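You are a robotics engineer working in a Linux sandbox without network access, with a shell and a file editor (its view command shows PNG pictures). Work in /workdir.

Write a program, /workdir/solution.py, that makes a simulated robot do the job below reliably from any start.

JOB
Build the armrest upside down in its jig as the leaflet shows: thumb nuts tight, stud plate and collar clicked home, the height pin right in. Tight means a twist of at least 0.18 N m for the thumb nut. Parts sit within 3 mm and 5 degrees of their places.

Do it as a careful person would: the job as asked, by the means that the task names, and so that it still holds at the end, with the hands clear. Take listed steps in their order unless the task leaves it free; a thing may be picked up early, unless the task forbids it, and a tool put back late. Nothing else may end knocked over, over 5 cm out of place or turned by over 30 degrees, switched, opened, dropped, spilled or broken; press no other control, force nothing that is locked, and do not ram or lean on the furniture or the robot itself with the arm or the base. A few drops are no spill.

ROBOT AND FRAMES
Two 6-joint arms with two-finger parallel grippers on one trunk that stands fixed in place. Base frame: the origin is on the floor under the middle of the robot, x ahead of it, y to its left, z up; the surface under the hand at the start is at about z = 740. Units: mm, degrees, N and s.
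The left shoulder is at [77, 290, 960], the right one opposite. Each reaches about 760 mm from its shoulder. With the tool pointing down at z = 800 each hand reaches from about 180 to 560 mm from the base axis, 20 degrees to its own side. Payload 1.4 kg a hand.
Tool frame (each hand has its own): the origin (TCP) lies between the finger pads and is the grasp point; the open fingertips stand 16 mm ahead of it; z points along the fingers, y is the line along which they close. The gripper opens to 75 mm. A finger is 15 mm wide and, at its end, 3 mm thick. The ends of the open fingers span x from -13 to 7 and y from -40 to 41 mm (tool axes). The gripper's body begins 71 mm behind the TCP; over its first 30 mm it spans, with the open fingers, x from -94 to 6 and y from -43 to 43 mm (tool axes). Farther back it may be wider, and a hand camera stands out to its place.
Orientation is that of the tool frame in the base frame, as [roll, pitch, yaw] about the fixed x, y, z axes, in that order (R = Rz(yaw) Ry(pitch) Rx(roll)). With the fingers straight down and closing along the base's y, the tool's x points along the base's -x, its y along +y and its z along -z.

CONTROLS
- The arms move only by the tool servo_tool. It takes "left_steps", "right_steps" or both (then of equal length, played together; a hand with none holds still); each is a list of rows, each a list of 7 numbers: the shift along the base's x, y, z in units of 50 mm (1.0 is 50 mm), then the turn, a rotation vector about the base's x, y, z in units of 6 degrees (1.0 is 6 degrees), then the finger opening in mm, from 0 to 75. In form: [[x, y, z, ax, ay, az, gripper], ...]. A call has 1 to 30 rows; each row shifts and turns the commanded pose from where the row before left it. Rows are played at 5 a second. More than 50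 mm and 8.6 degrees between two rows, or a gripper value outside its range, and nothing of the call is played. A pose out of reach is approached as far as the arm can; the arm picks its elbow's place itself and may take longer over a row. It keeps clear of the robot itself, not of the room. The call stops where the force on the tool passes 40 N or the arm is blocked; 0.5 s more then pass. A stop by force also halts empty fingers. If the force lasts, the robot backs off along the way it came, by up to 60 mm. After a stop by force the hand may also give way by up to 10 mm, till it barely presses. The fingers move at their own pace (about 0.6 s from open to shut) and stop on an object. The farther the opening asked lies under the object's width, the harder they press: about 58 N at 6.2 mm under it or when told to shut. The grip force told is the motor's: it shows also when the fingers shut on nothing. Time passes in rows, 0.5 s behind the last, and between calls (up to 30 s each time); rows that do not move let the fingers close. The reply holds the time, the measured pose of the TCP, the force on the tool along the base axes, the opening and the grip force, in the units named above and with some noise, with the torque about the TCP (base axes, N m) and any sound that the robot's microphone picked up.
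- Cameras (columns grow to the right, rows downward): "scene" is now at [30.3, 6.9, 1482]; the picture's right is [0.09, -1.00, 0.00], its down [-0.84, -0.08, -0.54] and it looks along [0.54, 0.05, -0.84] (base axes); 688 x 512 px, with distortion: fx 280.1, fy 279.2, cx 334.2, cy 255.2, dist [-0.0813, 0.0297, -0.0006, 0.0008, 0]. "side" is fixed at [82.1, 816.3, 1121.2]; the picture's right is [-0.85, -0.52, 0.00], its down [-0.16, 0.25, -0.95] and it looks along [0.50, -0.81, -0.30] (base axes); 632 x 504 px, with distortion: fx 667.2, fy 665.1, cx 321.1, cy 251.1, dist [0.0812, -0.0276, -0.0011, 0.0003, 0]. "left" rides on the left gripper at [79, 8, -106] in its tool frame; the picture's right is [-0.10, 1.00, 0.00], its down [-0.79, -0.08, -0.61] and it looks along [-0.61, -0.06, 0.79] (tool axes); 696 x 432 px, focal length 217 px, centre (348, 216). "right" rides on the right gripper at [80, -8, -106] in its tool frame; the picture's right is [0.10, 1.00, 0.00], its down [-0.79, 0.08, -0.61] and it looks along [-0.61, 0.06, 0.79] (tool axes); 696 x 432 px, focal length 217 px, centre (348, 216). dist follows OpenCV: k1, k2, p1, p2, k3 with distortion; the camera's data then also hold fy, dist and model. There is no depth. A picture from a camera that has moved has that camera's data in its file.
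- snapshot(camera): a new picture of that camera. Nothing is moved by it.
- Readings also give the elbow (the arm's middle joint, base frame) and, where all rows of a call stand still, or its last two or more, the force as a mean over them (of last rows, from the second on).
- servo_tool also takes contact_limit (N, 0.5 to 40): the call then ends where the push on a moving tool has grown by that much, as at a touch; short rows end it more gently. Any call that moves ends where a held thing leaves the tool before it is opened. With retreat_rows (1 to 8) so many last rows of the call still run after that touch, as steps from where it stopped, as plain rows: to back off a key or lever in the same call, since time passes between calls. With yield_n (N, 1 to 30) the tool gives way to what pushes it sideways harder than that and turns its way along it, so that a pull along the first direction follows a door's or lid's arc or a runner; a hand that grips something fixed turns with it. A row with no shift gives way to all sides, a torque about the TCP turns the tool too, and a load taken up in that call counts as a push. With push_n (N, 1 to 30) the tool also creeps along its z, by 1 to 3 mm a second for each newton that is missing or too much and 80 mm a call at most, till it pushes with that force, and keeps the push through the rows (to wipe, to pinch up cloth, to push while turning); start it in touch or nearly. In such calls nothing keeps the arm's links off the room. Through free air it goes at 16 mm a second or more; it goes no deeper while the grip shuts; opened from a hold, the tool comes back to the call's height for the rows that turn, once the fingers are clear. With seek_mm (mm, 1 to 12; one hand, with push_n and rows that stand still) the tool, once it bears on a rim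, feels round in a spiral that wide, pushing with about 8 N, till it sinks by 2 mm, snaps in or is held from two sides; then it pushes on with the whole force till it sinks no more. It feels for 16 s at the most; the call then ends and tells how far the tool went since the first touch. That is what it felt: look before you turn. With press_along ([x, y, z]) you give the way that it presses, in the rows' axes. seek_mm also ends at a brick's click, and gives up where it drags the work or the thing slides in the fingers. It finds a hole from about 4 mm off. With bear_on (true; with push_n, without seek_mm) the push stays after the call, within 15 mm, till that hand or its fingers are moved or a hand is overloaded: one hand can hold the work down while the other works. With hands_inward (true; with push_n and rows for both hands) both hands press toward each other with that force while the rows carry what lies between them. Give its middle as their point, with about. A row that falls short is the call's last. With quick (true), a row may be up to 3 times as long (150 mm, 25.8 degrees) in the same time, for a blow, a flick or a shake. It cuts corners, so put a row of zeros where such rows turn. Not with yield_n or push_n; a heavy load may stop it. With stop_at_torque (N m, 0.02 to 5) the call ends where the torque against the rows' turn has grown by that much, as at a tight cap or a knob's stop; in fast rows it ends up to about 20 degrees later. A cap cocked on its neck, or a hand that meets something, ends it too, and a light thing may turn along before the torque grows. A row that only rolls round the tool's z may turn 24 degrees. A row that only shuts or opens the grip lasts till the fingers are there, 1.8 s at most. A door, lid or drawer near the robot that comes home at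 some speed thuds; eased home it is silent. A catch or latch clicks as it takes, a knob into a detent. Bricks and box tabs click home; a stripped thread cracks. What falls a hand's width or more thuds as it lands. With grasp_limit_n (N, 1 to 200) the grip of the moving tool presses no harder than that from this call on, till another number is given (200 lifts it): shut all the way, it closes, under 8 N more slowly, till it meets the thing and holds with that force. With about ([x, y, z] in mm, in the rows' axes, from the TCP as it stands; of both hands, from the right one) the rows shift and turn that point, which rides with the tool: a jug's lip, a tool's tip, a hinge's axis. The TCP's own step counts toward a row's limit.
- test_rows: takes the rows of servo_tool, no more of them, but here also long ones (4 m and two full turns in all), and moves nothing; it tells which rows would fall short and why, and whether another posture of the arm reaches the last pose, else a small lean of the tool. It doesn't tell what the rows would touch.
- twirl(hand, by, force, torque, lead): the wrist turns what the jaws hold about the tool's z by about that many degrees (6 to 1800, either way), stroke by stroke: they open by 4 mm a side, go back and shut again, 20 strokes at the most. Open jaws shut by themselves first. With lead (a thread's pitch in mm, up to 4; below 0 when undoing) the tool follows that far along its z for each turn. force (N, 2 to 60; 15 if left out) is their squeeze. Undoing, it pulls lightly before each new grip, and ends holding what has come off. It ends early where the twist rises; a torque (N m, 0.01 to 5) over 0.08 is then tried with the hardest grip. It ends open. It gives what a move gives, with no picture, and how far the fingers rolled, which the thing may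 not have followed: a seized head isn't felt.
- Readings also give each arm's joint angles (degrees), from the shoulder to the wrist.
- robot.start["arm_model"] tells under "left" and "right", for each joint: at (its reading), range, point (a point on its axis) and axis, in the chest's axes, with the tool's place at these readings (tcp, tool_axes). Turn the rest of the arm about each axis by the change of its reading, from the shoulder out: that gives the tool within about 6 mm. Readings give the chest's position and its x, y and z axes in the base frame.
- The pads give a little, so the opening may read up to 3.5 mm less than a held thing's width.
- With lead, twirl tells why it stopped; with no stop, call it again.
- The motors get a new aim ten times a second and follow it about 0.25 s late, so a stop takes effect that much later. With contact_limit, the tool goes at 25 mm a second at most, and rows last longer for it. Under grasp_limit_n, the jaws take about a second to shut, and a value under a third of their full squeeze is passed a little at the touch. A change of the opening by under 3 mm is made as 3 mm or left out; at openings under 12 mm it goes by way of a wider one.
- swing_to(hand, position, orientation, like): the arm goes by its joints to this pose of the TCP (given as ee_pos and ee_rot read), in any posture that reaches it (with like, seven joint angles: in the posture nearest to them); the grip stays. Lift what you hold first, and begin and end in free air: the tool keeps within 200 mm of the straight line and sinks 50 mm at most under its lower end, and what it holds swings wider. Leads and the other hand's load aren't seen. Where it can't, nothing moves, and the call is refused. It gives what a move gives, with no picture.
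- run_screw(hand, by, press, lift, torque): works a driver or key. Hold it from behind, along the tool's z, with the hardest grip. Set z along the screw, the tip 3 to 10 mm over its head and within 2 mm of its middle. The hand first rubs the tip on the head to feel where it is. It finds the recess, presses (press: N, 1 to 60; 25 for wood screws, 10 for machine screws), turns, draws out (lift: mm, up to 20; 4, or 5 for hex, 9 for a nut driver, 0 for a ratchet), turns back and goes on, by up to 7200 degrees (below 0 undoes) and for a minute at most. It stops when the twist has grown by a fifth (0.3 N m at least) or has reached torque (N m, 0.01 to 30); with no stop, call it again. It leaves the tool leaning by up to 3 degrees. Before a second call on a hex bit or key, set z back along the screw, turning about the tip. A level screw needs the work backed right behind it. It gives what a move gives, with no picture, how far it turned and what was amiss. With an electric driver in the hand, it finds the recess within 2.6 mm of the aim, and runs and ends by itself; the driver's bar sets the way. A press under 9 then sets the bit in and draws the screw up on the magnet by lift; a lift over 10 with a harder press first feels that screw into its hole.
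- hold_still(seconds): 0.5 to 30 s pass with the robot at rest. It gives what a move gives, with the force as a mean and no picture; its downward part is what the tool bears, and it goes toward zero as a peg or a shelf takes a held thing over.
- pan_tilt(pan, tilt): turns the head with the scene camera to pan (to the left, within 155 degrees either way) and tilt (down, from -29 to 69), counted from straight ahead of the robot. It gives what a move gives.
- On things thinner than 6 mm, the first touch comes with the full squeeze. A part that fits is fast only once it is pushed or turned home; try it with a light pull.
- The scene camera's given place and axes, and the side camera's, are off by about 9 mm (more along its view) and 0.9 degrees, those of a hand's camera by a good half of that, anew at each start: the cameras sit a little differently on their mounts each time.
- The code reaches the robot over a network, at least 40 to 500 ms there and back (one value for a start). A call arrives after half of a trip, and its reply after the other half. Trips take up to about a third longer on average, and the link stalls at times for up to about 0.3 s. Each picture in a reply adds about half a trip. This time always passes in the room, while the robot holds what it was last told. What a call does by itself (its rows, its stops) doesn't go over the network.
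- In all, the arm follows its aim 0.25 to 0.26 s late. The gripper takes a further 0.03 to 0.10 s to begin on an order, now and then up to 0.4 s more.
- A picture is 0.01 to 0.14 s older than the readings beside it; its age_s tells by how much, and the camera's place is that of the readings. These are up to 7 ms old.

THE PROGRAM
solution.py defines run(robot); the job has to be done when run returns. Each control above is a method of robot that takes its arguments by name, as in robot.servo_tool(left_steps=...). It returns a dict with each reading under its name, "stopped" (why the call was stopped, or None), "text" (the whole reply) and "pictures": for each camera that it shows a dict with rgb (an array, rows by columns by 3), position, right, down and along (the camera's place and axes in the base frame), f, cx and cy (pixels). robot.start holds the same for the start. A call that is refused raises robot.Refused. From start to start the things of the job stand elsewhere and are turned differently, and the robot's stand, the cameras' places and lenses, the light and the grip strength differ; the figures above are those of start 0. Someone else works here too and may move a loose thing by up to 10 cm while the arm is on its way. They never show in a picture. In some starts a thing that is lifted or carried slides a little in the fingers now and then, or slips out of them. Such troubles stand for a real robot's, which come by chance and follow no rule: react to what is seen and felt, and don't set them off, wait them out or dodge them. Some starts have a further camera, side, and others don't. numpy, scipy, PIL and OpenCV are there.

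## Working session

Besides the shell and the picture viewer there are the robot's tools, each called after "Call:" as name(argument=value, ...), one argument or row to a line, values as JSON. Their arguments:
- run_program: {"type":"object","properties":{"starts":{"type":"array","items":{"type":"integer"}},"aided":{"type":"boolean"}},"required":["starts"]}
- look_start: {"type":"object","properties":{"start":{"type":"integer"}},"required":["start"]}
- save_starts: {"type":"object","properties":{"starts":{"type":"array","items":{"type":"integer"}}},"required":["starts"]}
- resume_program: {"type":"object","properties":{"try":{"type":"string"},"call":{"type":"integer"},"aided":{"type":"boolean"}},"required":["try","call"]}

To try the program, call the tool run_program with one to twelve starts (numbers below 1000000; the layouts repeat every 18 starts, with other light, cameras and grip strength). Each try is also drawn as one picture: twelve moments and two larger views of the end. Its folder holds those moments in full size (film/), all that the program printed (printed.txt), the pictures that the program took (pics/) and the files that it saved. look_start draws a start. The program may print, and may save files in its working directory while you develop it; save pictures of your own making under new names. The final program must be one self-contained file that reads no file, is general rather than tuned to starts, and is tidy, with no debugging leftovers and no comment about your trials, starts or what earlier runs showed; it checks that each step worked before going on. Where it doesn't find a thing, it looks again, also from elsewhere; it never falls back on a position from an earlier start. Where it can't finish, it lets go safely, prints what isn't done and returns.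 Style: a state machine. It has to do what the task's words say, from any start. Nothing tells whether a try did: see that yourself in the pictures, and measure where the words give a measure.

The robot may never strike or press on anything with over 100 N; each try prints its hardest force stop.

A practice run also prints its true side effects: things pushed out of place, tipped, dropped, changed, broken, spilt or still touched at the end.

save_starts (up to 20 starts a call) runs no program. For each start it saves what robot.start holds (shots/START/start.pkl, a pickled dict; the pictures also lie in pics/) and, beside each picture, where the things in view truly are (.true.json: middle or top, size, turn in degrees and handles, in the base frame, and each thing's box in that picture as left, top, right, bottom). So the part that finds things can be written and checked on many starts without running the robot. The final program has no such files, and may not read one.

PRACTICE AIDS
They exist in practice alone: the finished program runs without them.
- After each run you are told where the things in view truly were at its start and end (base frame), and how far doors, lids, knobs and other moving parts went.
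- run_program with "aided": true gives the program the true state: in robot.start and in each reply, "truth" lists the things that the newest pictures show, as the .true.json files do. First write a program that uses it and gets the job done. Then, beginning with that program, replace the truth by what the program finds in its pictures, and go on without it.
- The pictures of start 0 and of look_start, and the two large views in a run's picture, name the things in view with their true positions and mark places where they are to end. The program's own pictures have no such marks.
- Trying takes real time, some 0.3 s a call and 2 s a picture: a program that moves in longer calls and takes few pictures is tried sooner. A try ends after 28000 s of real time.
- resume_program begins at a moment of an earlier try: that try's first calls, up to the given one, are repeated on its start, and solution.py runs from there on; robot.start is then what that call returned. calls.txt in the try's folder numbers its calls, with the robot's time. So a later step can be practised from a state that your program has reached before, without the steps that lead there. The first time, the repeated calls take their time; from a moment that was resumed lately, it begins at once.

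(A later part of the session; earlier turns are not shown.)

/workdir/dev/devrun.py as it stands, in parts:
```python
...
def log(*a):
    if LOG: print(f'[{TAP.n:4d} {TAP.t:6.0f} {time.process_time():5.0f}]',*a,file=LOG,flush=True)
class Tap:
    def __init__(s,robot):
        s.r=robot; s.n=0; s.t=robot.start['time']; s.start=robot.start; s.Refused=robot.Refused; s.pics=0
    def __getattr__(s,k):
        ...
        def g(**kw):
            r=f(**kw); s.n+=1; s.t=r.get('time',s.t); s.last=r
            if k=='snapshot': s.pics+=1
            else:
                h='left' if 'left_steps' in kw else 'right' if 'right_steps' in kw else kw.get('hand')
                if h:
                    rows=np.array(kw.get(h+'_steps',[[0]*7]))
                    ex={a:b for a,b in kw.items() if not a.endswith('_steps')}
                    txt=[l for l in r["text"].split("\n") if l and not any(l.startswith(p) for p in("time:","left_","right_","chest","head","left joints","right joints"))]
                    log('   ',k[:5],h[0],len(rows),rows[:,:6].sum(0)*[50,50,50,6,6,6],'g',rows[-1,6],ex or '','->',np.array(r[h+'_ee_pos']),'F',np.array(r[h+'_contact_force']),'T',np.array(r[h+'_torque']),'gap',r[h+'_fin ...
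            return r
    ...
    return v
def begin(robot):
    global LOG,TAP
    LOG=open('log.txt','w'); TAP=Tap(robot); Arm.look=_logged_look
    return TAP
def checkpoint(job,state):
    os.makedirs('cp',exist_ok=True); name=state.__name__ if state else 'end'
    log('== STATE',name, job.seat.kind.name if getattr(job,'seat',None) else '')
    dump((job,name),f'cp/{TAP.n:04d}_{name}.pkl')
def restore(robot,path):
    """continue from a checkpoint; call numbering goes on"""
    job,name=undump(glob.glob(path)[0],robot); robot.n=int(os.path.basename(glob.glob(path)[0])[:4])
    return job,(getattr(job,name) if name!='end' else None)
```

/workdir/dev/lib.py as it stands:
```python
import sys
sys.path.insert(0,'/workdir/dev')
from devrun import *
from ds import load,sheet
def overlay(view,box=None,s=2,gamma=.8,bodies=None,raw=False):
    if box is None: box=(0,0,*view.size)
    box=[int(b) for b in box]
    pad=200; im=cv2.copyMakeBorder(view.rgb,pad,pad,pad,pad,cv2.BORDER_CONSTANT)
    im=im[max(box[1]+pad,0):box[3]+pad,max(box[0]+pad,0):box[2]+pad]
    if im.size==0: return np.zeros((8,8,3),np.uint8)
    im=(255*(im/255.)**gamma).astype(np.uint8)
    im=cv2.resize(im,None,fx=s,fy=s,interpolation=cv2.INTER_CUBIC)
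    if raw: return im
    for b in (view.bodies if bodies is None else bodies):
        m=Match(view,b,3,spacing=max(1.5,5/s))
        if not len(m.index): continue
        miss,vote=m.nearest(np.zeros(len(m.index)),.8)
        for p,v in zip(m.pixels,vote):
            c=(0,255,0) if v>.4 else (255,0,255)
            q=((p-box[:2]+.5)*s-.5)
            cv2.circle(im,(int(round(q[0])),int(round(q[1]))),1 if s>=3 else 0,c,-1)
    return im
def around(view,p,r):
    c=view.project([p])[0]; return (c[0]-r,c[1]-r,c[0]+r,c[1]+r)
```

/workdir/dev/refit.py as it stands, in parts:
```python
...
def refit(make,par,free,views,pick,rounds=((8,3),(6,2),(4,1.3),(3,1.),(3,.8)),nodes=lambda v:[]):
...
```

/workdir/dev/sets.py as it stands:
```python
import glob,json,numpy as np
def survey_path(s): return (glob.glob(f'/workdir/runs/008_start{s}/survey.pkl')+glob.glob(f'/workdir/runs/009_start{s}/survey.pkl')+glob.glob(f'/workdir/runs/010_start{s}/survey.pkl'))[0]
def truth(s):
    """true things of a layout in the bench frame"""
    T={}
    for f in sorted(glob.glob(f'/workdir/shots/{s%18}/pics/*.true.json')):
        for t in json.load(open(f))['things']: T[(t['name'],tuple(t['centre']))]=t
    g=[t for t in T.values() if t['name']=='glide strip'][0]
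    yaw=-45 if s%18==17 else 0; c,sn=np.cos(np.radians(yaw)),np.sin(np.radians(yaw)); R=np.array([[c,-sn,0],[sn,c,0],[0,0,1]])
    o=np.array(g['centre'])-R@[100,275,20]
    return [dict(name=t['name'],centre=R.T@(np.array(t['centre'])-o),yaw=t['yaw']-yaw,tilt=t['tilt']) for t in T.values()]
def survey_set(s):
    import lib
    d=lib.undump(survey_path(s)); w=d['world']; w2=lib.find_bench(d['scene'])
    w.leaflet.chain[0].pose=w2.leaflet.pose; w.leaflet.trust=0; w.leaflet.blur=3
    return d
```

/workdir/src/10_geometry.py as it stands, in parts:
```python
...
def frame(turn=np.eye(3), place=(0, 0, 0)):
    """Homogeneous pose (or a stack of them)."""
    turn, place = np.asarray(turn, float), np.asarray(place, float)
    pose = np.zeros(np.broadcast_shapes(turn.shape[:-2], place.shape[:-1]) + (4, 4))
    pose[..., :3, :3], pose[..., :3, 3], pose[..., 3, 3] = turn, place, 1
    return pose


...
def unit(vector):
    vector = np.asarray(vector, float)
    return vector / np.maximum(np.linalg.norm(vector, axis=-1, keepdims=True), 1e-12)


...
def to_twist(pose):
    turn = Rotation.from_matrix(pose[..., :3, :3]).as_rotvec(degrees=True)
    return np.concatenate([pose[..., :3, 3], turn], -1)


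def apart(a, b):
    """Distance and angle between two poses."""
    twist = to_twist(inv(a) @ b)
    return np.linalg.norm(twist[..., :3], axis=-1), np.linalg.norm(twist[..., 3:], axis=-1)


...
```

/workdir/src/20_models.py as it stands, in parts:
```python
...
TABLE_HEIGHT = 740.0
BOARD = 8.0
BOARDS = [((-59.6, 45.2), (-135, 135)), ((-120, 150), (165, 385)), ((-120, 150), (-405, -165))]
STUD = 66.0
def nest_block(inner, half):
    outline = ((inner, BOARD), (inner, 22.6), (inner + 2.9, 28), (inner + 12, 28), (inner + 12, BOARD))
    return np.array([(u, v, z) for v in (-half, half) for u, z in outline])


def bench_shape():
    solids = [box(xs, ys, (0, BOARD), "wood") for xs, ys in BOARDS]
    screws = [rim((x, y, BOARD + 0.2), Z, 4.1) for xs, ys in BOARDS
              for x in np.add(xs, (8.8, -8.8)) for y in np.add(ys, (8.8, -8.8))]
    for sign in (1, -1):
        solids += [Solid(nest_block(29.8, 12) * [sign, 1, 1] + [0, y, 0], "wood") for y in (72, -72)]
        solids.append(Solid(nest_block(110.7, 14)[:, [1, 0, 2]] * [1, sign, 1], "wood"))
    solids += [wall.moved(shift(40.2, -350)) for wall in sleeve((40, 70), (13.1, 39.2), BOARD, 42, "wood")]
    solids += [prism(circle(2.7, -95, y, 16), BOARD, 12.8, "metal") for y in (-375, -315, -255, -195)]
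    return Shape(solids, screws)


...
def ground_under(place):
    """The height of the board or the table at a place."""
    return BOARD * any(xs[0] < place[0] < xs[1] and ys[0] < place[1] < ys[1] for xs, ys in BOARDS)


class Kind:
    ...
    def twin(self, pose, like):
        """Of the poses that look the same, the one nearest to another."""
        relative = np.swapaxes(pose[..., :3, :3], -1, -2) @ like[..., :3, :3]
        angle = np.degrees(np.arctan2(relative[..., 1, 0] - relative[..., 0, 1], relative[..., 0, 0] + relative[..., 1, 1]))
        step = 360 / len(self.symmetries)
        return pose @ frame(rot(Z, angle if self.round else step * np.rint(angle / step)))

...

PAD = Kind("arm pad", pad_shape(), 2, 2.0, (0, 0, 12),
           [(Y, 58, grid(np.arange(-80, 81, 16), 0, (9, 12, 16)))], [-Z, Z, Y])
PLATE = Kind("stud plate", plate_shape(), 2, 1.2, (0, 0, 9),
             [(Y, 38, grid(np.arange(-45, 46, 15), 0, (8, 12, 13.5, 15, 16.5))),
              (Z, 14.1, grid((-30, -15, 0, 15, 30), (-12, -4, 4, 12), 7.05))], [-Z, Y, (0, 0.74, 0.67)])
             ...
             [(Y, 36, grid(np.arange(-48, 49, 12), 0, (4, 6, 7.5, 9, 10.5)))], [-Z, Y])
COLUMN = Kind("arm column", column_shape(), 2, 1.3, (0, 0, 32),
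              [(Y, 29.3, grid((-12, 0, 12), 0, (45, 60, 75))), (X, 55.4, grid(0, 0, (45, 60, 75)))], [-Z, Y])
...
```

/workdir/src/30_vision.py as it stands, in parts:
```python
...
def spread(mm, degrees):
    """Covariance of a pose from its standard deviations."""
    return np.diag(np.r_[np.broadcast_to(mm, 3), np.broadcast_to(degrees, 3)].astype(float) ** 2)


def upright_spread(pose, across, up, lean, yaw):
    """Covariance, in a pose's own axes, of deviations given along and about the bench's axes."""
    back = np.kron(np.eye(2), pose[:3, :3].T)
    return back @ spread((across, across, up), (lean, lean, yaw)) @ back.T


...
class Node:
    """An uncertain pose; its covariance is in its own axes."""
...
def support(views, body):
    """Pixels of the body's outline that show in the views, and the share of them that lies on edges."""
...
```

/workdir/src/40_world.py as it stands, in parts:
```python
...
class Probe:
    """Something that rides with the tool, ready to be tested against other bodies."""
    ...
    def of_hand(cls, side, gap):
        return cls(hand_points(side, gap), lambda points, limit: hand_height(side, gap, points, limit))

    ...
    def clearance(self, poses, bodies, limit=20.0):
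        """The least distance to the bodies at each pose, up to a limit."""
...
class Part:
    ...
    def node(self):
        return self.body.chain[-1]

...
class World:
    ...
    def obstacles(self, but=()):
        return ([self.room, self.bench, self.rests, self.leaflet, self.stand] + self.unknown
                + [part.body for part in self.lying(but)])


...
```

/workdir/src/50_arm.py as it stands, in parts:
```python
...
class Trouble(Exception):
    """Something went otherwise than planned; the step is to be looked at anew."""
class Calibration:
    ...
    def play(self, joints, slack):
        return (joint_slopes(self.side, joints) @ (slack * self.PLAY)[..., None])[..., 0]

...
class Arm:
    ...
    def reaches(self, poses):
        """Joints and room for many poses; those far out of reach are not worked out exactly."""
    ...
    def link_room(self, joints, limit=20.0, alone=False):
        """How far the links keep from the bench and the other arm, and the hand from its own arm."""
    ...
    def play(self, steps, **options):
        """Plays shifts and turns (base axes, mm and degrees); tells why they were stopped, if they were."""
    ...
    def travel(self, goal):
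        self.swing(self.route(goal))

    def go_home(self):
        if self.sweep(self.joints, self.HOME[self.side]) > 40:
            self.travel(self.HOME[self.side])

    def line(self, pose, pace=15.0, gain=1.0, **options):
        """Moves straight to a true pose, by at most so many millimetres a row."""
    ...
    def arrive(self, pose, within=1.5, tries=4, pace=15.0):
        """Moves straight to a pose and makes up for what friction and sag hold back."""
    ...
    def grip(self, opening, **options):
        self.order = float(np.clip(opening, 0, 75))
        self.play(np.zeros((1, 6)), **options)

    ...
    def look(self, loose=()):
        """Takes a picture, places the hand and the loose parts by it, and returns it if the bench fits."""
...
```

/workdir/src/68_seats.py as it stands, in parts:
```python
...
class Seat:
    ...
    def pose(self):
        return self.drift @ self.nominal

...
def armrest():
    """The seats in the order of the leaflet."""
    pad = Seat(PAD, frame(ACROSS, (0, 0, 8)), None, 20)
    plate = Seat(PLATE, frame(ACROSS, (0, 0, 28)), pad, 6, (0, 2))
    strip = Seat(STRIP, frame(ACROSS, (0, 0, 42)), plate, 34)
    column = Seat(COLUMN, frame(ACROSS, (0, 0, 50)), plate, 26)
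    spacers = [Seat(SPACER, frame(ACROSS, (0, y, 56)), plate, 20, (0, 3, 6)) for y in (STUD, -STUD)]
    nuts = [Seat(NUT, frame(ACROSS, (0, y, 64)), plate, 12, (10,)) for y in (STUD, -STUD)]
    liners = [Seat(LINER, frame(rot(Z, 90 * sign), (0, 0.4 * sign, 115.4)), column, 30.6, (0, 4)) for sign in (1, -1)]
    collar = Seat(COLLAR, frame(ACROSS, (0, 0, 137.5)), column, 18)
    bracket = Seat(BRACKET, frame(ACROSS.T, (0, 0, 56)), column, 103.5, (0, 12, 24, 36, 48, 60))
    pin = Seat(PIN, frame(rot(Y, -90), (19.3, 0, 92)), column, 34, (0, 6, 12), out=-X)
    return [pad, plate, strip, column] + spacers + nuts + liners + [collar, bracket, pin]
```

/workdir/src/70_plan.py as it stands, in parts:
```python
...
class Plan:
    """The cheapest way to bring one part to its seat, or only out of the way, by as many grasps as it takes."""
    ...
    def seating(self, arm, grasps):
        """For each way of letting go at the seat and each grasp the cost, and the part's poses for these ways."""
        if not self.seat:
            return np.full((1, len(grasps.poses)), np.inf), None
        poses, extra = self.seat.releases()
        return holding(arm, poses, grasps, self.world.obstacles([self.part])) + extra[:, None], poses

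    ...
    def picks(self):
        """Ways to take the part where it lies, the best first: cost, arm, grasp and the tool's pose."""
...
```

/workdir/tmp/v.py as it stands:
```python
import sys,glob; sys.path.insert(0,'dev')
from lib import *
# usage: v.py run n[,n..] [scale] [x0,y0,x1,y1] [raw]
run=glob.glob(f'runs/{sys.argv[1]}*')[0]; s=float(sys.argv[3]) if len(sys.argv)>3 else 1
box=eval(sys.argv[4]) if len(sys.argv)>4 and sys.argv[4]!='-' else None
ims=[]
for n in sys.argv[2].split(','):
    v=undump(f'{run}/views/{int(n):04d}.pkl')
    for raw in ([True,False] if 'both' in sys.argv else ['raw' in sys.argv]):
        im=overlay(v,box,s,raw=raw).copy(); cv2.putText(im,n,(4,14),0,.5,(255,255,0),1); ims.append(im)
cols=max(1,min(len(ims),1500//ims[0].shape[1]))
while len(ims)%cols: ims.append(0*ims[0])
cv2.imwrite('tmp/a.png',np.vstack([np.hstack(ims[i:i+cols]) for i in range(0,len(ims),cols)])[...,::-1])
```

View /workdir/tmp/a.png

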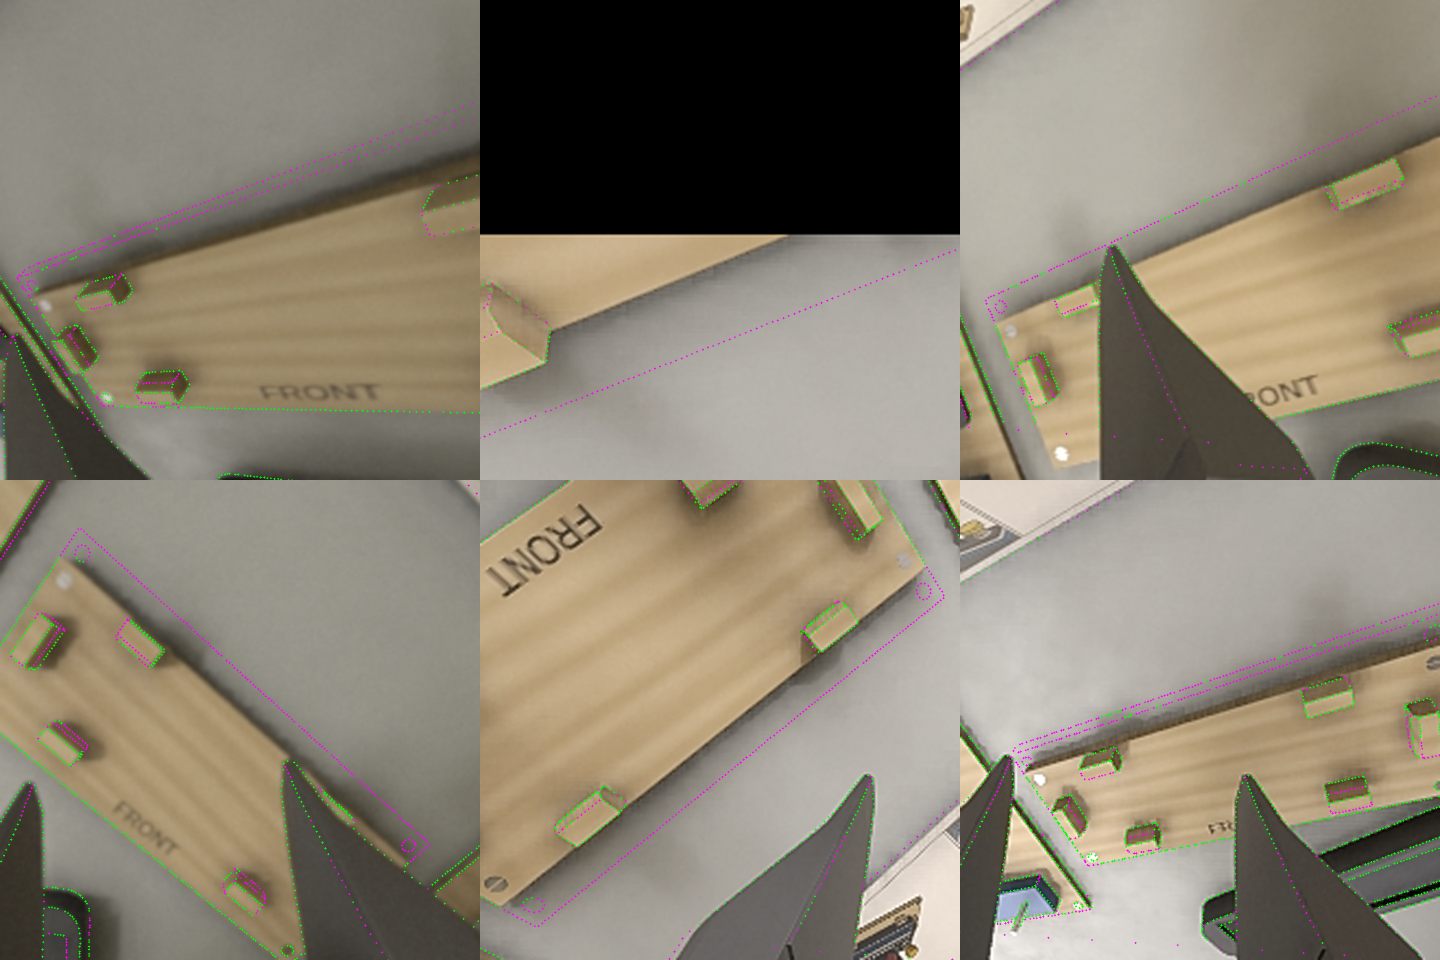

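```bash
cd /workdir; sed -i 's/jx1=60/jx1=45/; /^for i,k in enum/d; /^cv2.imwrite/d' tmp/r1.py; timeout 500 python tmp/r1.py | tail -2; grep -n "BOARD" src/*.py | grep -v "^src/20" 
```

```text
share 0.735 jx0=-59.73 jx1=43.11 jl=134.77 jt=11.57 si=8.85 bc=22.53 bch=2.65 bh=27.87 bt=11.80 bi=29.94 bw=11.93 by=71.99 bei=110.81 bew=13.92 nx=0.29
sd jx0=0.02 jx1=0.04 jl=0.03 jt=0.04 si=0.03 bc=0.33 bch=0.06 bh=0.04 bt=0.05 bi=0.05 bw=0.03 by=0.04 bei=0.05 bew=0.05 nx=0.03
src/40_world.py:92:    ground = grid(np.arange(-500, 1500, cell), np.arange(-1200, 1200, cell), TABLE_HEIGHT + BOARD).reshape(250, 300, 3)
src/40_world.py:97:    patch = grid(*2 * [np.arange(-half, half + 1) * cell], BOARD / 2).reshape(2 * half + 1, 2 * half + 1, 3)
src/62_detect.py:207:                for height in (0, BOARD) + (2 * BOARD,) * (kind in (STRIP, PIN)):
```

```bash
cd /workdir; python - <<'EOF'
import re
p='src/20_models.py'; s=open(p).read()
s=s.replace('''BOARD = 8.0
BOARDS = [((-59.6, 45.2), (-135, 135)), ((-120, 150), (165, 385)), ((-120, 150), (-405, -165))]''','''BOARD, JIG = 8.0, 11.8
BOARDS = [((-59.7, 43.2), (-134.8, 134.8), JIG), ((-120, 150), (165, 385), BOARD), ((-120, 150), (-405, -165), BOARD)]''')
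s=s.replace("outline = ((inner, BOARD), (inner, 22.6), (inner + 2.9, 28), (inner + 12, 28), (inner + 12, BOARD))","outline = ((inner, JIG), (inner, 22.6), (inner + 2.7, 28), (inner + 12, 28), (inner + 12, JIG))")
s=s.replace('''solids = [box(xs, ys, (0, BOARD), "wood") for xs, ys in BOARDS]
    screws = [rim((x, y, BOARD + 0.2), Z, 4.1) for xs, ys in BOARDS''','''solids = [box(xs, ys, (0, top), "wood") for xs, ys, top in BOARDS]
    screws = [rim((x, y, top + 0.2), Z, 4.1) for xs, ys, top in BOARDS''')
s=s.replace("return BOARD * any(xs[0] < place[0] < xs[1] and ys[0] < place[1] < ys[1] for xs, ys in BOARDS)","return sum(top for xs, ys, top in BOARDS if xs[0] < place[0] < xs[1] and ys[0] < place[1] < ys[1])")
open(p,'w').write(s)
p='src/68_seats.py'; s=open(p).read()
for a,b in (("(0, 0, 8)","(0, 0, 12)"),("(0, 0, 28)","(0, 0, 32)"),("(0, 0, 42)","(0, 0, 46)"),("(0, 0, 50)","(0, 0, 54)"),("(0, y, 56)","(0, y, 60)"),("(0, y, 64)","(0, y, 68)"),("115.4","119.4"),("137.5","141.5"),("(0, 0, 56)","(0, 0, 60)"),("(19.3, 0, 92)","(19.3, 0, 96)"),("None, 20)","None, 16)")):
    assert a in s; s=s.replace(a,b)
open(p,'w').write(s)
EOF
cat > src/75_skills.py <<'EOF'
# ---------------------------------------------------------------- what a hand does with a part

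class Missing(Trouble):
    """The part is not where it was thought to be."""


def along(way, distance, pose):
    return frame(place=np.multiply.outer(distance, way)) @ pose


def shows_there(view, part):
    """Whether a picture bears out the part's pose: True, False, or None if too little of it would show."""
    shown, share = support([view], part.body)
    log('support', part.kind.name, round(shown), round(share, 2))
    return None if shown < 40 else bool(share > 0.33)


def way_back(arm, tool, opening, reach=45.0):
    """The direction in which the open hand best leaves a pose, and how far it can go."""
    hand, best = Probe.of_hand(arm.side, opening), []
    distances = np.arange(5, reach + 1, 5)
    for way in unit(np.array([Z - tool[:3, 2], -tool[:3, 2], Z, Z - tool[:3, 2] + tool[:3, 0] * 0.7])):
        poses = along(way, distances, tool)
        joints, room = arm.reaches(poses)
        free = np.minimum(hand.clearance(poses, arm.world.obstacles(), 6), arm.link_room(joints, 6))
        count = np.argmin(np.r_[(room > 1.5) & (free > -0.5), False])
        best.append((min(count, 6) + free[:max(count, 1)].mean() / 2 + count / 20, way, 5.0 * count))
    return max(best, key=lambda offer: offer[0])[1:]


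def widest(arm, tool, width, but):
    """The opening that leaves most room both to the part and to what stands around it."""
    openings = np.minimum(width + np.array([6, 8, 11, 14, 18]), 75)
    rooms = [min(Probe.of_hand(arm.side, opening).clearance(tool[None], arm.world.obstacles(but), 10)[0], (opening - width) / 2)
             + 0.01 * opening for opening in openings]
    return openings[np.argmax(rooms)]


def steer(arm, goal, loose, within, tries=3):
    """Looks and corrects until the tool is at a goal that depends on what is seen."""
    for attempt in range(tries):
        arm.arrive(goal(), within, 2)
        view = arm.look(loose)
        for part in loose[:1] if view else ():
            if shows_there(view, part) is False:
                raise Missing(f"the {part.kind.name} is not where it was")
        distance, angle = apart(arm.pose, goal())
        log('steer', to_twist(inv(goal()) @ arm.pose))
        if view and max(distance, 1.5 * angle) < within:
            break


def take(arm, part, grasp, tool):
    """Grips a part that lies free, lifts it and measures how it sits in the fingers."""
    width, kind, planned = grasp.widths[0], part.kind, part.pose
    opening = widest(arm, tool, width, [part])
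    way, distance = way_back(arm, tool, opening)
    log('take', kind.name, arm.side, 'open', opening, 'way', way, distance, 'grasp', to_twist(grasp.poses[0]), 'skew', grasp.skews[0])
    arm.grip(opening)
    arm.travel(arm.aim(along(way, distance, tool))[1])

    def goal(height):
        return lambda: along(way, height, kind.twin(part.pose, planned) @ inv(planned) @ tool)

    part.node.cov = part.node.cov + upright_spread(planned, 2, 0.2, 0.3, 2)
    steer(arm, goal(distance), [part], 6.0, 1)
    if distance > 25:
        steer(arm, goal(18), [part], 2.0, 2)
    steer(arm, goal(4), [part], 1.5, 2)
    arm.arrive(goal(0)(), 0.8, 2)
    log('at', to_twist(inv(goal(0)()) @ arm.pose))
    arm.grip(0)
    if not -6 < arm.gap - width < 3 and not (grasp.skews[0] and -14 < arm.gap - width < 3):
        raise Trouble(f"the fingers closed to {arm.gap:.0f} mm on the {kind.name}")
    hold = inv(arm.pose) @ part.pose
    arm.held, arm.hold = part, Node(hold, part.node.cov + spread(1.0, 1.5 + grasp.skews[0] / 2))
    arm.look([part])
    log('hold', to_twist(inv(hold) @ arm.hold.pose), np.sqrt(np.diag(arm.hold.cov)))
    arm.line(along(Z, 35, arm.pose), pace=8)
    arm.hold.cov = arm.hold.cov + spread(0.4, 1.5 + grasp.skews[0] / 2)
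    view = arm.look([part])
    view and shows_there(view, part)
    log('hold', to_twist(inv(hold) @ arm.hold.pose), np.sqrt(np.diag(arm.hold.cov)))


def let_go(arm, cov):
    """Opens the fingers and draws the hand back."""
    part, tool = arm.held, arm.pose
    part.put(tool @ arm.hold.pose, cov(tool @ arm.hold.pose))
    arm.held = arm.hold = None
    opening = widest(arm, tool, arm.gap + 2, [part])
    arm.grip(opening)
    way, distance = way_back(arm, tool, opening)
    arm.line(along(way, max(distance, 10), tool), pace=10)


def present(arm, seat, release):
    """Brings the held part just in front of its seat, in line with it."""
    part, mates = arm.held, [seat.mate.part] if seat.mate else []
    short = (release[:3, 3] - seat.pose[:3, 3]) @ seat.out
    turn = inv(seat.pose) @ along(seat.out, -short, release)

    def goal(height):
        return lambda: along(seat.out, height, seat.pose @ turn) @ inv(arm.hold.pose)

    arm.travel(arm.aim(goal(seat.travel + 16)())[1])
    arm.hold.cov = arm.hold.cov + spread(0.3, 0.7)
    steer(arm, goal(seat.travel + 16), [part] + mates, 5.0, 1)
    steer(arm, goal(seat.travel + 4), [part] + mates, 0.9, 5)
    return goal, short
EOF
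cat > solution.py <<'EOF'
import sys; sys.path.insert(0,'/workdir/dev')
from devrun import *
def run(robot):
    robot=begin(robot)
    job,state=restore(robot,'/workdir/runs/011_start14/cp/0056_choose.pkl')
    w=job.world
    for seat in job.seats[:4]:
        job.seat=seat
        part=[p for p in w.parts if p.kind is seat.kind and not p.seated][0]
        plan=Plan(w,job.arms,part,seat); c,arm,grasp,tool=plan.picks()[0]
        arm.other.go_home()
        take(arm,part,grasp,tool)
        g=copy.copy(grasp); g.poses=inv(arm.hold.pose)[None]
        costs,poses=plan.seating(arm,g); log('seating',costs.ravel()[:6], 'planned', plan.seating(arm,grasp)[0].ravel()[:6])
        if not np.isfinite(costs.min()): costs,poses=plan.seating(arm,grasp)
        goal,short=present(arm,seat,poses[costs.argmin()])
        def where(t): log(t,to_twist(inv(goal(0)()@arm.hold.pose)@arm.pose@arm.hold.pose))
        arm.line(goal(short-3)(),pace=4,contact_limit=6); where('down'); arm.look([part]); where('seen')
        if seat.kind is PLATE:
            arm.play([[0]*6]*12,push_n=25,press_along=[0,0,-1]); where('pushed'); arm.look([part]); where('seen')
        let_go(arm,lambda pose:spread(1,1))
        v=arm.look([part]); shows_there(v,part)
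        log('SEATED',seat.kind.name,to_twist(inv(seat.pose)@seat.kind.twin(part.pose,seat.pose)))
        part.seated=True; seat.part=part
        checkpoint(job,job.choose)
EOF
cat > tmp/l.sh <<'EOF'
#!/bin/bash
# l.sh RUN [from] [to]: compact log
awk -v a=${2:-0} -v b=${3:-99999} '{n=substr($0,2,4)+0} n>=a&&n<=b' /workdir/runs/$1*/log.txt | sed -E 's/ +/ /g; s/\[ /[/g; s/ \]/]/g; s/stops so far[^|]*//; s/\. / /g; s/\.\]/]/g; s/; the commanded pose now.*//; s/ sd \[.*//' | cut -c1-${W:-200}
EOF
chmod +x tmp/l.sh
```

```text
(no output)
```

Call:
resume_program(
  try="011_start14",
  call=56,
  aided=true,
)

```text
start 14: the program crashed; ended at 158 s after 18 calls; force stops 0; side effects: ar pad is still touched; picture: runs/013_start14/film.png
truly, at the start (base frame, mm): arm pad middle [349.0, -16.0, 753.0], turned -88.0 degrees; glide strip middle [608.0, 275.0, 760.0], turned -91.0 degrees; arm column middle [511.0, 267.0, 796.0], turned 98.0 degrees; spacer middle [627.0, -344.0, 752.0], turned -172.0 degrees; slide liner middle [523.0, -201.0, 768.0], turned -41.0 degrees; spacer middle [474.0, -228.0, 752.0], turned 82.0 degrees; slide liner middle [595.0, -216.0, 768.0], turned -91.0 degrees; seat bracket middle [561.0, -368.0, 753.0], turned -1.0 degrees; height pin middle [593.0, -275.0, 770.0], turned -90.0 degrees; stud plate middle [429.0, 279.0, 772.0], turned -89.0 degrees; thumb nut middle [425.0, -241.0, 760.0], turned -142.0 degrees; thumb nut middle [413.0, -375.0, 760.0], turned -90.0 degrees; column collar middle [471.0, -309.0, 759.0], turned -93.0 degrees
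truly, at the end (base frame, mm): arm pad middle [478.0, -5.0, 781.0], turned -89.0 degrees; glide strip middle [608.0, 275.0, 760.0], turned -91.0 degrees; arm column middle [511.0, 267.0, 796.0], turned 98.0 degrees; spacer middle [627.0, -344.0, 752.0], turned -172.0 degrees; slide liner middle [523.0, -201.0, 768.0], turned -41.0 degrees; spacer middle [474.0, -228.0, 752.0], turned 82.0 degrees; slide liner middle [595.0, -216.0, 768.0], turned -91.0 degrees; seat bracket middle [561.0, -368.0, 753.0], turned -1.0 degrees; height pin middle [593.0, -275.0, 770.0], turned -90.0 degrees; stud plate middle [429.0, 279.0, 772.0], turned -89.0 degrees; thumb nut middle [425.0, -241.0, 760.0], turned -142.0 degrees; thumb nut middle [413.0, -375.0, 760.0], turned -90.0 degrees; column collar middle [471.0, -309.0, 759.0], turned -93.0 degrees; leaflet middle [798.0, 52.0, 873.0], turned -87.0 degrees; lever paddle middle [473.0, 574.0, 768.0], turned 90.0 degrees; height lever middle [413.0, 595.0, 771.0], turned 180.0 degrees
Traceback (most recent call last):
  File "solution.py", line 16, in run
    goal,short=present(arm,seat,poses[costs.argmin()])
               ~~~~~~~^^^^^^^^^^^^^^^^^^^^^^^^^^^^^^^^
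  File "/workdir/src/75_skills.py", line 106, in present
    arm.travel(arm.aim(goal(seat.travel + 16)())[1])
    ~~~~~~~~~~^^^^^^^^^^^^^^^^^^^^^^^^^^^^^^^^^^^^^^
  File "/workdir/src/50_arm.py", line 248, in travel
    self.swing(self.route(goal))
    ~~~~~~~~~~^^^^^^^^^^^^^^^^^^
  File "/workdir/src/50_arm.py", line 238, in swing
    raise Trouble(f"the {self.side} arm was stopped on its way: {stopped}")
devrun.Trouble: the right arm was stopped on its way: stopped in row 10 (right hand): the arm was blocked; the commanded pose is now the measured one
```

```bash
cd /workdir; tmp/l.sh 013
```

```text
[56 134 1] take arm pad right open 75.0 way [0 -0.09 1] 45.0 grasp [-1.91 0 26.83 0 170 0] skew 0.0
[57 136 1] servo r 1 [0 0 0 0 0 0] g 75.0 -> [247.1 -312.6 988.9] F [1 0.1 0.7] T [0.01 -0.01 0.01] gap 75.0 0.1 
[58 140 1] servo r 15 [92.38 305.06 -173.79 7.03 -7.09 94.69] g 75.0 -> [338.7 -8.9 816.6] F [-1.4 -1.9 1] T [-0.02 -0.01 0] gap 75.0 0.1 
[59 140 2] look right q0.68 miss [2.19 -1.01 -1.43 -0.05 0.41 -0.15]
[59 140 2] support arm pad 1551 0.71
[59 140 2] steer [4.94 -0.55 -3.65 0.26 0.27 0.45]
[60 142 2] servo r 4 [-2.5 9.19 -29.62 0.28 0.22 0.68] g 75.0 -> [338.1 -0 787.7] F [0.8 0.2 0.6] T [-0.01 -0.01 -0.04] gap 75.0 0.1 
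[61 142 2] look right q0.64 miss [1.09 -0.51 -0.5 -0.01 0.06 -0]
[61 142 2] support arm pad 1748 0.68
[61 142 2] steer [-0.38 -1.24 -0.89 -0.57 -0.05 -0.15]
[62 144 2] servo r 2 [-2.43 1.93 -15.01 -0.06 -0.52 -0.18] g 75.0 -> [334.5 2 771.9] F [0.3 0.3 0.2] T [0.01 0.04 0] gap 75.0 0.1 
[63 145 2] servo r 1 [2.55 -1.97 0.68 -0.03 -0.11 -0.49] g 75.0 -> [336.6 0.7 771.8] F [-2.1 -1.3 0] T [0.02 0.02 0.02] gap 75.0 0.1 
[64 145 2] look right q0.62 miss [0.1 -0.13 0.04 -0.05 -0.02 -0.14]
[64 145 2] support arm pad 1761 0.64
[64 145 2] steer [-0.92 0.93 1.11 -0.19 -0.04 -0.3]
[65 146 2] servo r 1 [0.93 -0.83 0.99 -0.02 -0.14 -0.31] g 75.0 -> [337 -0.7 771.1] F [0.9 1.8 -0.5] T [0.04 0.01 -0.02] gap 75.0 0.1 
[66 147 2] servo r 1 [1.38 -0.44 1.49 0.17 0.09 -0.09] g 75.0 -> [338.5 -1 772.5] F [-0.4 0.9 -2.1] T [0.04 -0.01 -0.02] gap 75.0 0.1 
[67 147 2] look right q0.63 miss [1.31 -0.58 0.33 -0.02 -0.01 0.02]
[67 147 2] support arm pad 1755 0.65
[67 147 2] steer [0.97 -0.11 0.81 0.19 0.06 0.05]
[68 149 2] servo r 1 [-1.32 1.86 -3.72 0.06 0.32 0.25] g 75.0 -> [339.8 1.8 771.5] F [-0.8 -1.2 0.7] T [0 0.01 -0.01] gap 75.0 0.1 
[69 150 2] servo r 1 [-2.87 -1.45 -2.77 -0.1 0.25 0.29] g 75.0 -> [336 -0.3 768.1] F [-0.9 -1.4 1.6] T [0 0 0.01] gap 75.0 0.0 
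[69 150 2] at [0.71 0.92 0.45 -0.08 0.1 0.14]
[70 152 2] servo r 1 [0 0 0 0 0 0] g 0.0 -> [335.9 0.3 767.8] F [0.9 0.9 2.8] T [-0.03 -0.08 -0.03] gap 55.0 58.6 
[71 152 2] look right q0.59 miss [1.1 -0.5 -0.48 -0.03 0.04 0.04]
[71 152 2] hold [2.54 0.69 -2.89 -1.11 -1.49 -0.1] [0.17 0.3 0.22 0.73 0.2 0.17]
[72 154 2] servo r 6 [0.72 -0.06 35.86 0.03 -0.06 -0.01] g 0.0 -> [336.1 -1.2 800.8] F [1 1.5 -2.4] T [-0.02 -0.06 -0.01] gap 55.0 58.3 
[73 154 2] look right q0.63 miss [0.53 0.01 -0.17 -0.13 0.03 -0.01]
[73 154 2] support arm pad 1685 0.54
[73 154 2] hold [2.61 1.14 -3.07 -0.44 -1.59 0.06] [0.17 0.28 0.21 0.69 0.19 0.17]
[73 154 2] seating [0.71 inf] planned [0.58 inf]
[74 158 2] servo r 10 [165.36 9.93 14.94 -2.35 -0.46 -2.57] g 0.0 -> [516.9 35.1 850.3] F [0.2 2.3 17.4] T [-0.26 0.3 -0.06] gap 55.0 58.0 | stopped in row 10 (right hand): the arm was blocked; the co
```

```bash
cd /workdir; ls runs/013_start14/film; tail -5 runs/013_start14/calls.txt; python - <<'EOF'
import cv2,glob,numpy as np
f=sorted(glob.glob('/workdir/runs/013_start14/film/*'))
im=[cv2.imread(x) for x in f[-4:]]; print(im[0].shape)
cv2.imwrite('/workdir/tmp/a.png',np.vstack([np.hstack(im[:2]),np.hstack(im[2:])]))
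EOF
```

```text
00_129s.png
01_129s.png
02_140s.png
03_140s.png
04_140s.png
05_148s.png
06_148s.png
07_158s.png
08_158s.png
09_158s.png
10_158s.png
11_158s.png
70 151.5 s servo_tool
71 151.8 s snapshot
72 154.0 s servo_tool
73 154.5 s snapshot
74 158.1 s servo_tool
(400, 640, 3)
```

View /workdir/tmp/a.png

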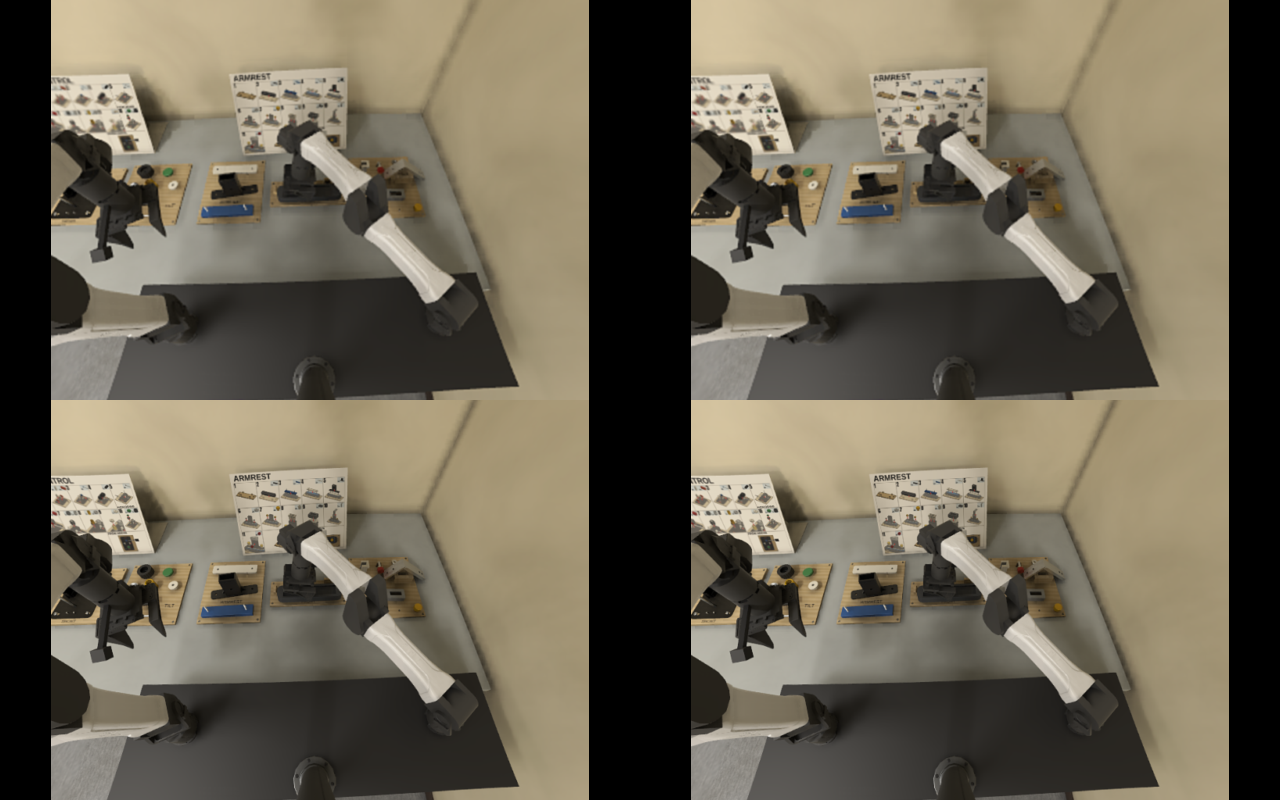

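```bash
cd /workdir; python - <<'EOF'
p='dev/devrun.py'; s=open(p).read()
s=s.replace("r=f(**kw); s.n+=1;","r=f(**kw); s.n+=1; print('#',s.n,k,{a:(np.round(b,3).tolist() if isinstance(b,list) else b) for a,b in kw.items()},'\\n'+r['text'],file=s.raw,flush=True);")
s=s.replace("s.r=robot; s.n=0;","s.raw=open('raw.txt','w'); s.r=robot; s.n=0;")
s=s.replace("def begin(robot):","""def true_of(name):
    return [(t['centre'],t['yaw'],t['tilt']) for t in TAP.last.get('truth',[]) if t['name']==name]
def begin(robot):""")
open(p,'w').write(s)
EOF
cat > solution.py <<'EOF'
import sys; sys.path.insert(0,'/workdir/dev')
from devrun import *
def run(robot):
    robot=begin(robot)
    job,state=restore(robot,'/workdir/runs/011_start14/cp/0056_choose.pkl')
    w=job.world
    for seat in job.seats[:1]:
        job.seat=seat
        part=[p for p in w.parts if p.kind is seat.kind and not p.seated][0]
        plan=Plan(w,job.arms,part,seat); c,arm,grasp,tool=plan.picks()[0]
        arm.other.go_home()
        take(arm,part,grasp,tool)
        g=copy.copy(grasp); g.poses=inv(arm.hold.pose)[None]
        costs,poses=plan.seating(arm,g)
        try: goal,short=present(arm,seat,poses[costs.argmin()])
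        except Trouble as t: log(t)
        for k in range(2):
            arm.look([part]); log(true_of('arm pad')); arm.play(np.zeros((3,6)))
EOF
```

```text
(no output)
```

Call:
resume_program(
  try="011_start14",
  call=56,
  aided=true,
)

```text
start 14: the program ran to its end; ended at 161 s after 20 calls; force stops 1, the hardest at 52 N; side effects: ar pad is still touched; picture: runs/014_start14/film.png
truly, at the start (base frame, mm): arm pad middle [349.0, -16.0, 753.0], turned -88.0 degrees; glide strip middle [608.0, 275.0, 760.0], turned -91.0 degrees; arm column middle [511.0, 267.0, 796.0], turned 98.0 degrees; spacer middle [627.0, -344.0, 752.0], turned -172.0 degrees; slide liner middle [523.0, -201.0, 768.0], turned -41.0 degrees; spacer middle [474.0, -228.0, 752.0], turned 82.0 degrees; slide liner middle [595.0, -216.0, 768.0], turned -91.0 degrees; seat bracket middle [561.0, -368.0, 753.0], turned -1.0 degrees; height pin middle [593.0, -275.0, 770.0], turned -90.0 degrees; stud plate middle [429.0, 279.0, 772.0], turned -89.0 degrees; thumb nut middle [425.0, -241.0, 760.0], turned -142.0 degrees; thumb nut middle [413.0, -375.0, 760.0], turned -90.0 degrees; column collar middle [471.0, -309.0, 759.0], turned -93.0 degrees
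truly, at the end (base frame, mm): arm pad middle [512.0, 3.0, 827.0], turned -91.0 degrees; glide strip middle [608.0, 275.0, 760.0], turned -91.0 degrees; arm column middle [511.0, 267.0, 796.0], turned 98.0 degrees; spacer middle [627.0, -344.0, 752.0], turned -172.0 degrees; slide liner middle [523.0, -201.0, 768.0], turned -41.0 degrees; spacer middle [474.0, -228.0, 752.0], turned 82.0 degrees; slide liner middle [595.0, -216.0, 768.0], turned -91.0 degrees; seat bracket middle [561.0, -368.0, 753.0], turned -1.0 degrees; height pin middle [593.0, -275.0, 770.0], turned -90.0 degrees; stud plate middle [429.0, 279.0, 772.0], turned -89.0 degrees; thumb nut middle [425.0, -241.0, 760.0], turned -142.0 degrees; thumb nut middle [413.0, -375.0, 760.0], turned -90.0 degrees; column collar middle [471.0, -309.0, 759.0], turned -93.0 degrees; leaflet middle [798.0, 52.0, 873.0], turned -87.0 degrees; lever paddle middle [473.0, 574.0, 768.0], turned 90.0 degrees; height lever middle [413.0, 595.0, 771.0], turned 180.0 degrees
```

```bash
cd /workdir; tmp/l.sh 014 72; grep -A22 "^# 74" runs/014*/raw.txt | grep -v "^left" | cut -c1-900
```

```text
[72 157 2] servo r 2 [-6.03 -10.7 -16.09 -3 2.22 0.4] g 0.0 -> [529.7 29.5 858.4] F [-16.6 -10.2 0.3] T [-0.31 0.19 -0.16] gap 55.0 58.5 | stopped in row 2 (right hand): the force on the tool passed i
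[72 157 2] the right hand was stopped: stopped in row 2 (right hand): the force on the tool passed its limit at 52 N (the readings are from after the stop); the commanded pose is now the measured one
[73 157 2] look right q0.44 miss [12.34 14.24 3.47 -2.58 2.11 1.22]
[73 157 2] [([492.0, -11.0, 799.0], -91.0, 1)]
[74 159 2] servo r 3 [0 0 0 0 0 0] g 0.0 -> [518.7 22.1 849.5] F [1.1 1.7 -1.7] T [-0.06 0.01 -0.01] gap 55.0 59.2 
[75 159 2] look right q0.45 miss [-0.05 0.96 -1.06 -0.21 -0.08 -0.04]
[75 159 2] [([512.0, 3.0, 826.0], -91.0, 7)]
[76 161 2] servo r 3 [0 0 0 0 0 0] g 0.0 -> [518.8 22.2 849.8] F [1.1 1.3 -2.3] T [-0.01 0.04 0.02] gap 55.0 58.7 
# 74 servo_tool {'right_steps': [[0.0, 0.0, 0.0, 0.0, 0.0, 0.0, 0.0], [0.0, 0.0, 0.0, 0.0, 0.0, 0.0, 0.0], [0.0, 0.0, 0.0, 0.0, 0.0, 0.0, 0.0]]} 
time: 158.6
right_ee_pos: [518.7, 22.1, 849.5]
right_ee_rot: [-172.7, 18.8, -91.4]
right_contact_force: [1.1, 1.7, -1.7]
right_mean force: [0.94, 0.98, -2.71]
right_torque: [-0.06, 0.01, -0.01]
right_finger_gap: 55.0
right_grip_force: 59.2
right_joint angles: [35.4, 67.8, 0.0, 29.0, 65.9, 79.7, -50.4]
right_elbow: [274.9, -147.2, 1060.0]
right joints allow a turn about the tool's z of: [10.0, -60.0]
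chest position: [-0.0, -0.0, 960.1]
chest axes: [[1.0, 0.0, 0.0], [0.0, 1.0, 0.0], [0.0, 0.0, 1.0]]
```

```bash
cd /workdir; tmp/l.sh 014 66 72; grep -A22 "^# 70" runs/014*/raw.txt | grep -v "^left\|^chest\|^head" | cut -c1-900;  timeout 60 python tmp/v.py 014 71,73,75 1
```

```text
[66 147 2] servo r 1 [0.89 0.01 -0.33 0.15 0.18 0.09] g 75.0 -> [339.1 0.1 768.7] F [-1.5 -1.7 0.8] T [0.01 0.03 -0.02] gap 75.0 0.1 
[66 147 2] at [-0.93 -0.74 0.03 0.2 0.04 0.05]
[67 149 2] servo r 1 [0 0 0 0 0 0] g 0.0 -> [338.6 -0.3 768.4] F [-0.2 0.8 0.5] T [-0.02 -0.04 0] gap 55.0 58.9 
[68 149 2] look right q0.58 miss [1.2 -0.53 0.12 -0.04 0.02 0.05]
[68 149 2] hold [2.18 -0.03 -2.28 -0.18 -1.52 0.15] [0.17 0.29 0.22 0.72 0.19 0.17]
[69 152 2] servo r 6 [-0.29 0.35 35.31 -0.02 0.02 0.1] g 0.0 -> [338.7 -0.4 801.1] F [0.4 0.1 -1.9] T [0.03 0 0.01] gap 55.0 58.6 
[70 152 2] look right q0.62 miss [0.04 1.15 0.45 -0.18 0.11 -0.13]
[70 152 2] support arm pad 1696 0.54
[70 152 2] hold [2.25 0.03 -2.44 0.01 -1.62 0.12] [0.17 0.28 0.21 0.69 0.19 0.16]
[71 155 2] servo r 9 [162.98 9.81 14.95 -2.31 -0.6 -2.52] g 0.0 -> [509.7 17.5 831.4] F [-1.2 -3 11] T [0.58 0.09 -0.06] gap 55.2 58.9 
[72 157 2] servo r 2 [-6.03 -10.7 -16.09 -3 2.22 0.4] g 0.0 -> [529.7 29.5 858.4] F [-16.6 -10.2 0.3] T [-0.31 0.19 -0.16] gap 55.0 58.5 | stopped in row 2 (right hand): the force on the tool passed i
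[72 157 2] the right hand was stopped: stopped in row 2 (right hand): the force on the tool passed its limit at 52 N (the readings are from after the stop); the commanded pose is now the measured one
# 70 snapshot {'camera': 'right'} 
taken
# 71 servo_tool {'right_steps': [[0.224, 0.101, 0.06, 0.008, 0.034, -0.124, 0.0], [0.437, 0.168, 0.116, 0.017, 0.067, -0.249, 0.0], [0.521, 0.145, 0.137, 0.023, 0.083, -0.311, 0.0], [0.485, 0.074, 0.127, 0.025, 0.082, -0.311, 0.0], [0.441, 0.005, 0.115, 0.028, 0.082, -0.312, 0.0], [0.39, -0.061, 0.101, 0.03, 0.081, -0.312, 0.0], [0.332, -0.124, 0.086, 0.032, 0.08, -0.312, 0.0], [0.292, -0.074, -0.272, -0.336, -0.386, 0.923, 0.0], [0.139, -0.037, -0.171, -0.212, -0.222, 0.587, 0.0]]} 
time: 154.9
right_ee_pos: [509.7, 17.5, 831.4]
right_ee_rot: [-175.7, 17.0, -92.0]
right_contact_force: [-1.2, -3.0, 11.0]
right_torque: [0.58, 0.09, -0.06]
right_finger_gap: 55.2
right_grip_force: 58.9
right_joint angles: [35.5, 70.1, 0.0, 27.9, 68.1, 79.3, -50.6]
right_elbow: [278.0, -144.0, 1050.1]
right joints allow a turn about the tool's z of: [0.0, -60.0]Traceback (most recent call last):
  File "/workdir/tmp/v.py", line 8, in <module>
    v=undump(f'{run}/views/{int(n):04d}.pkl')
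  File "/workdir/dev/devrun.py", line 29, in undump
    with open(path,'rb') as f:
         ~~~~^^^^^^^^^^^
FileNotFoundError: [Errno 2] No such file or directory: 'runs/014_start14/views/0071.pkl'
```

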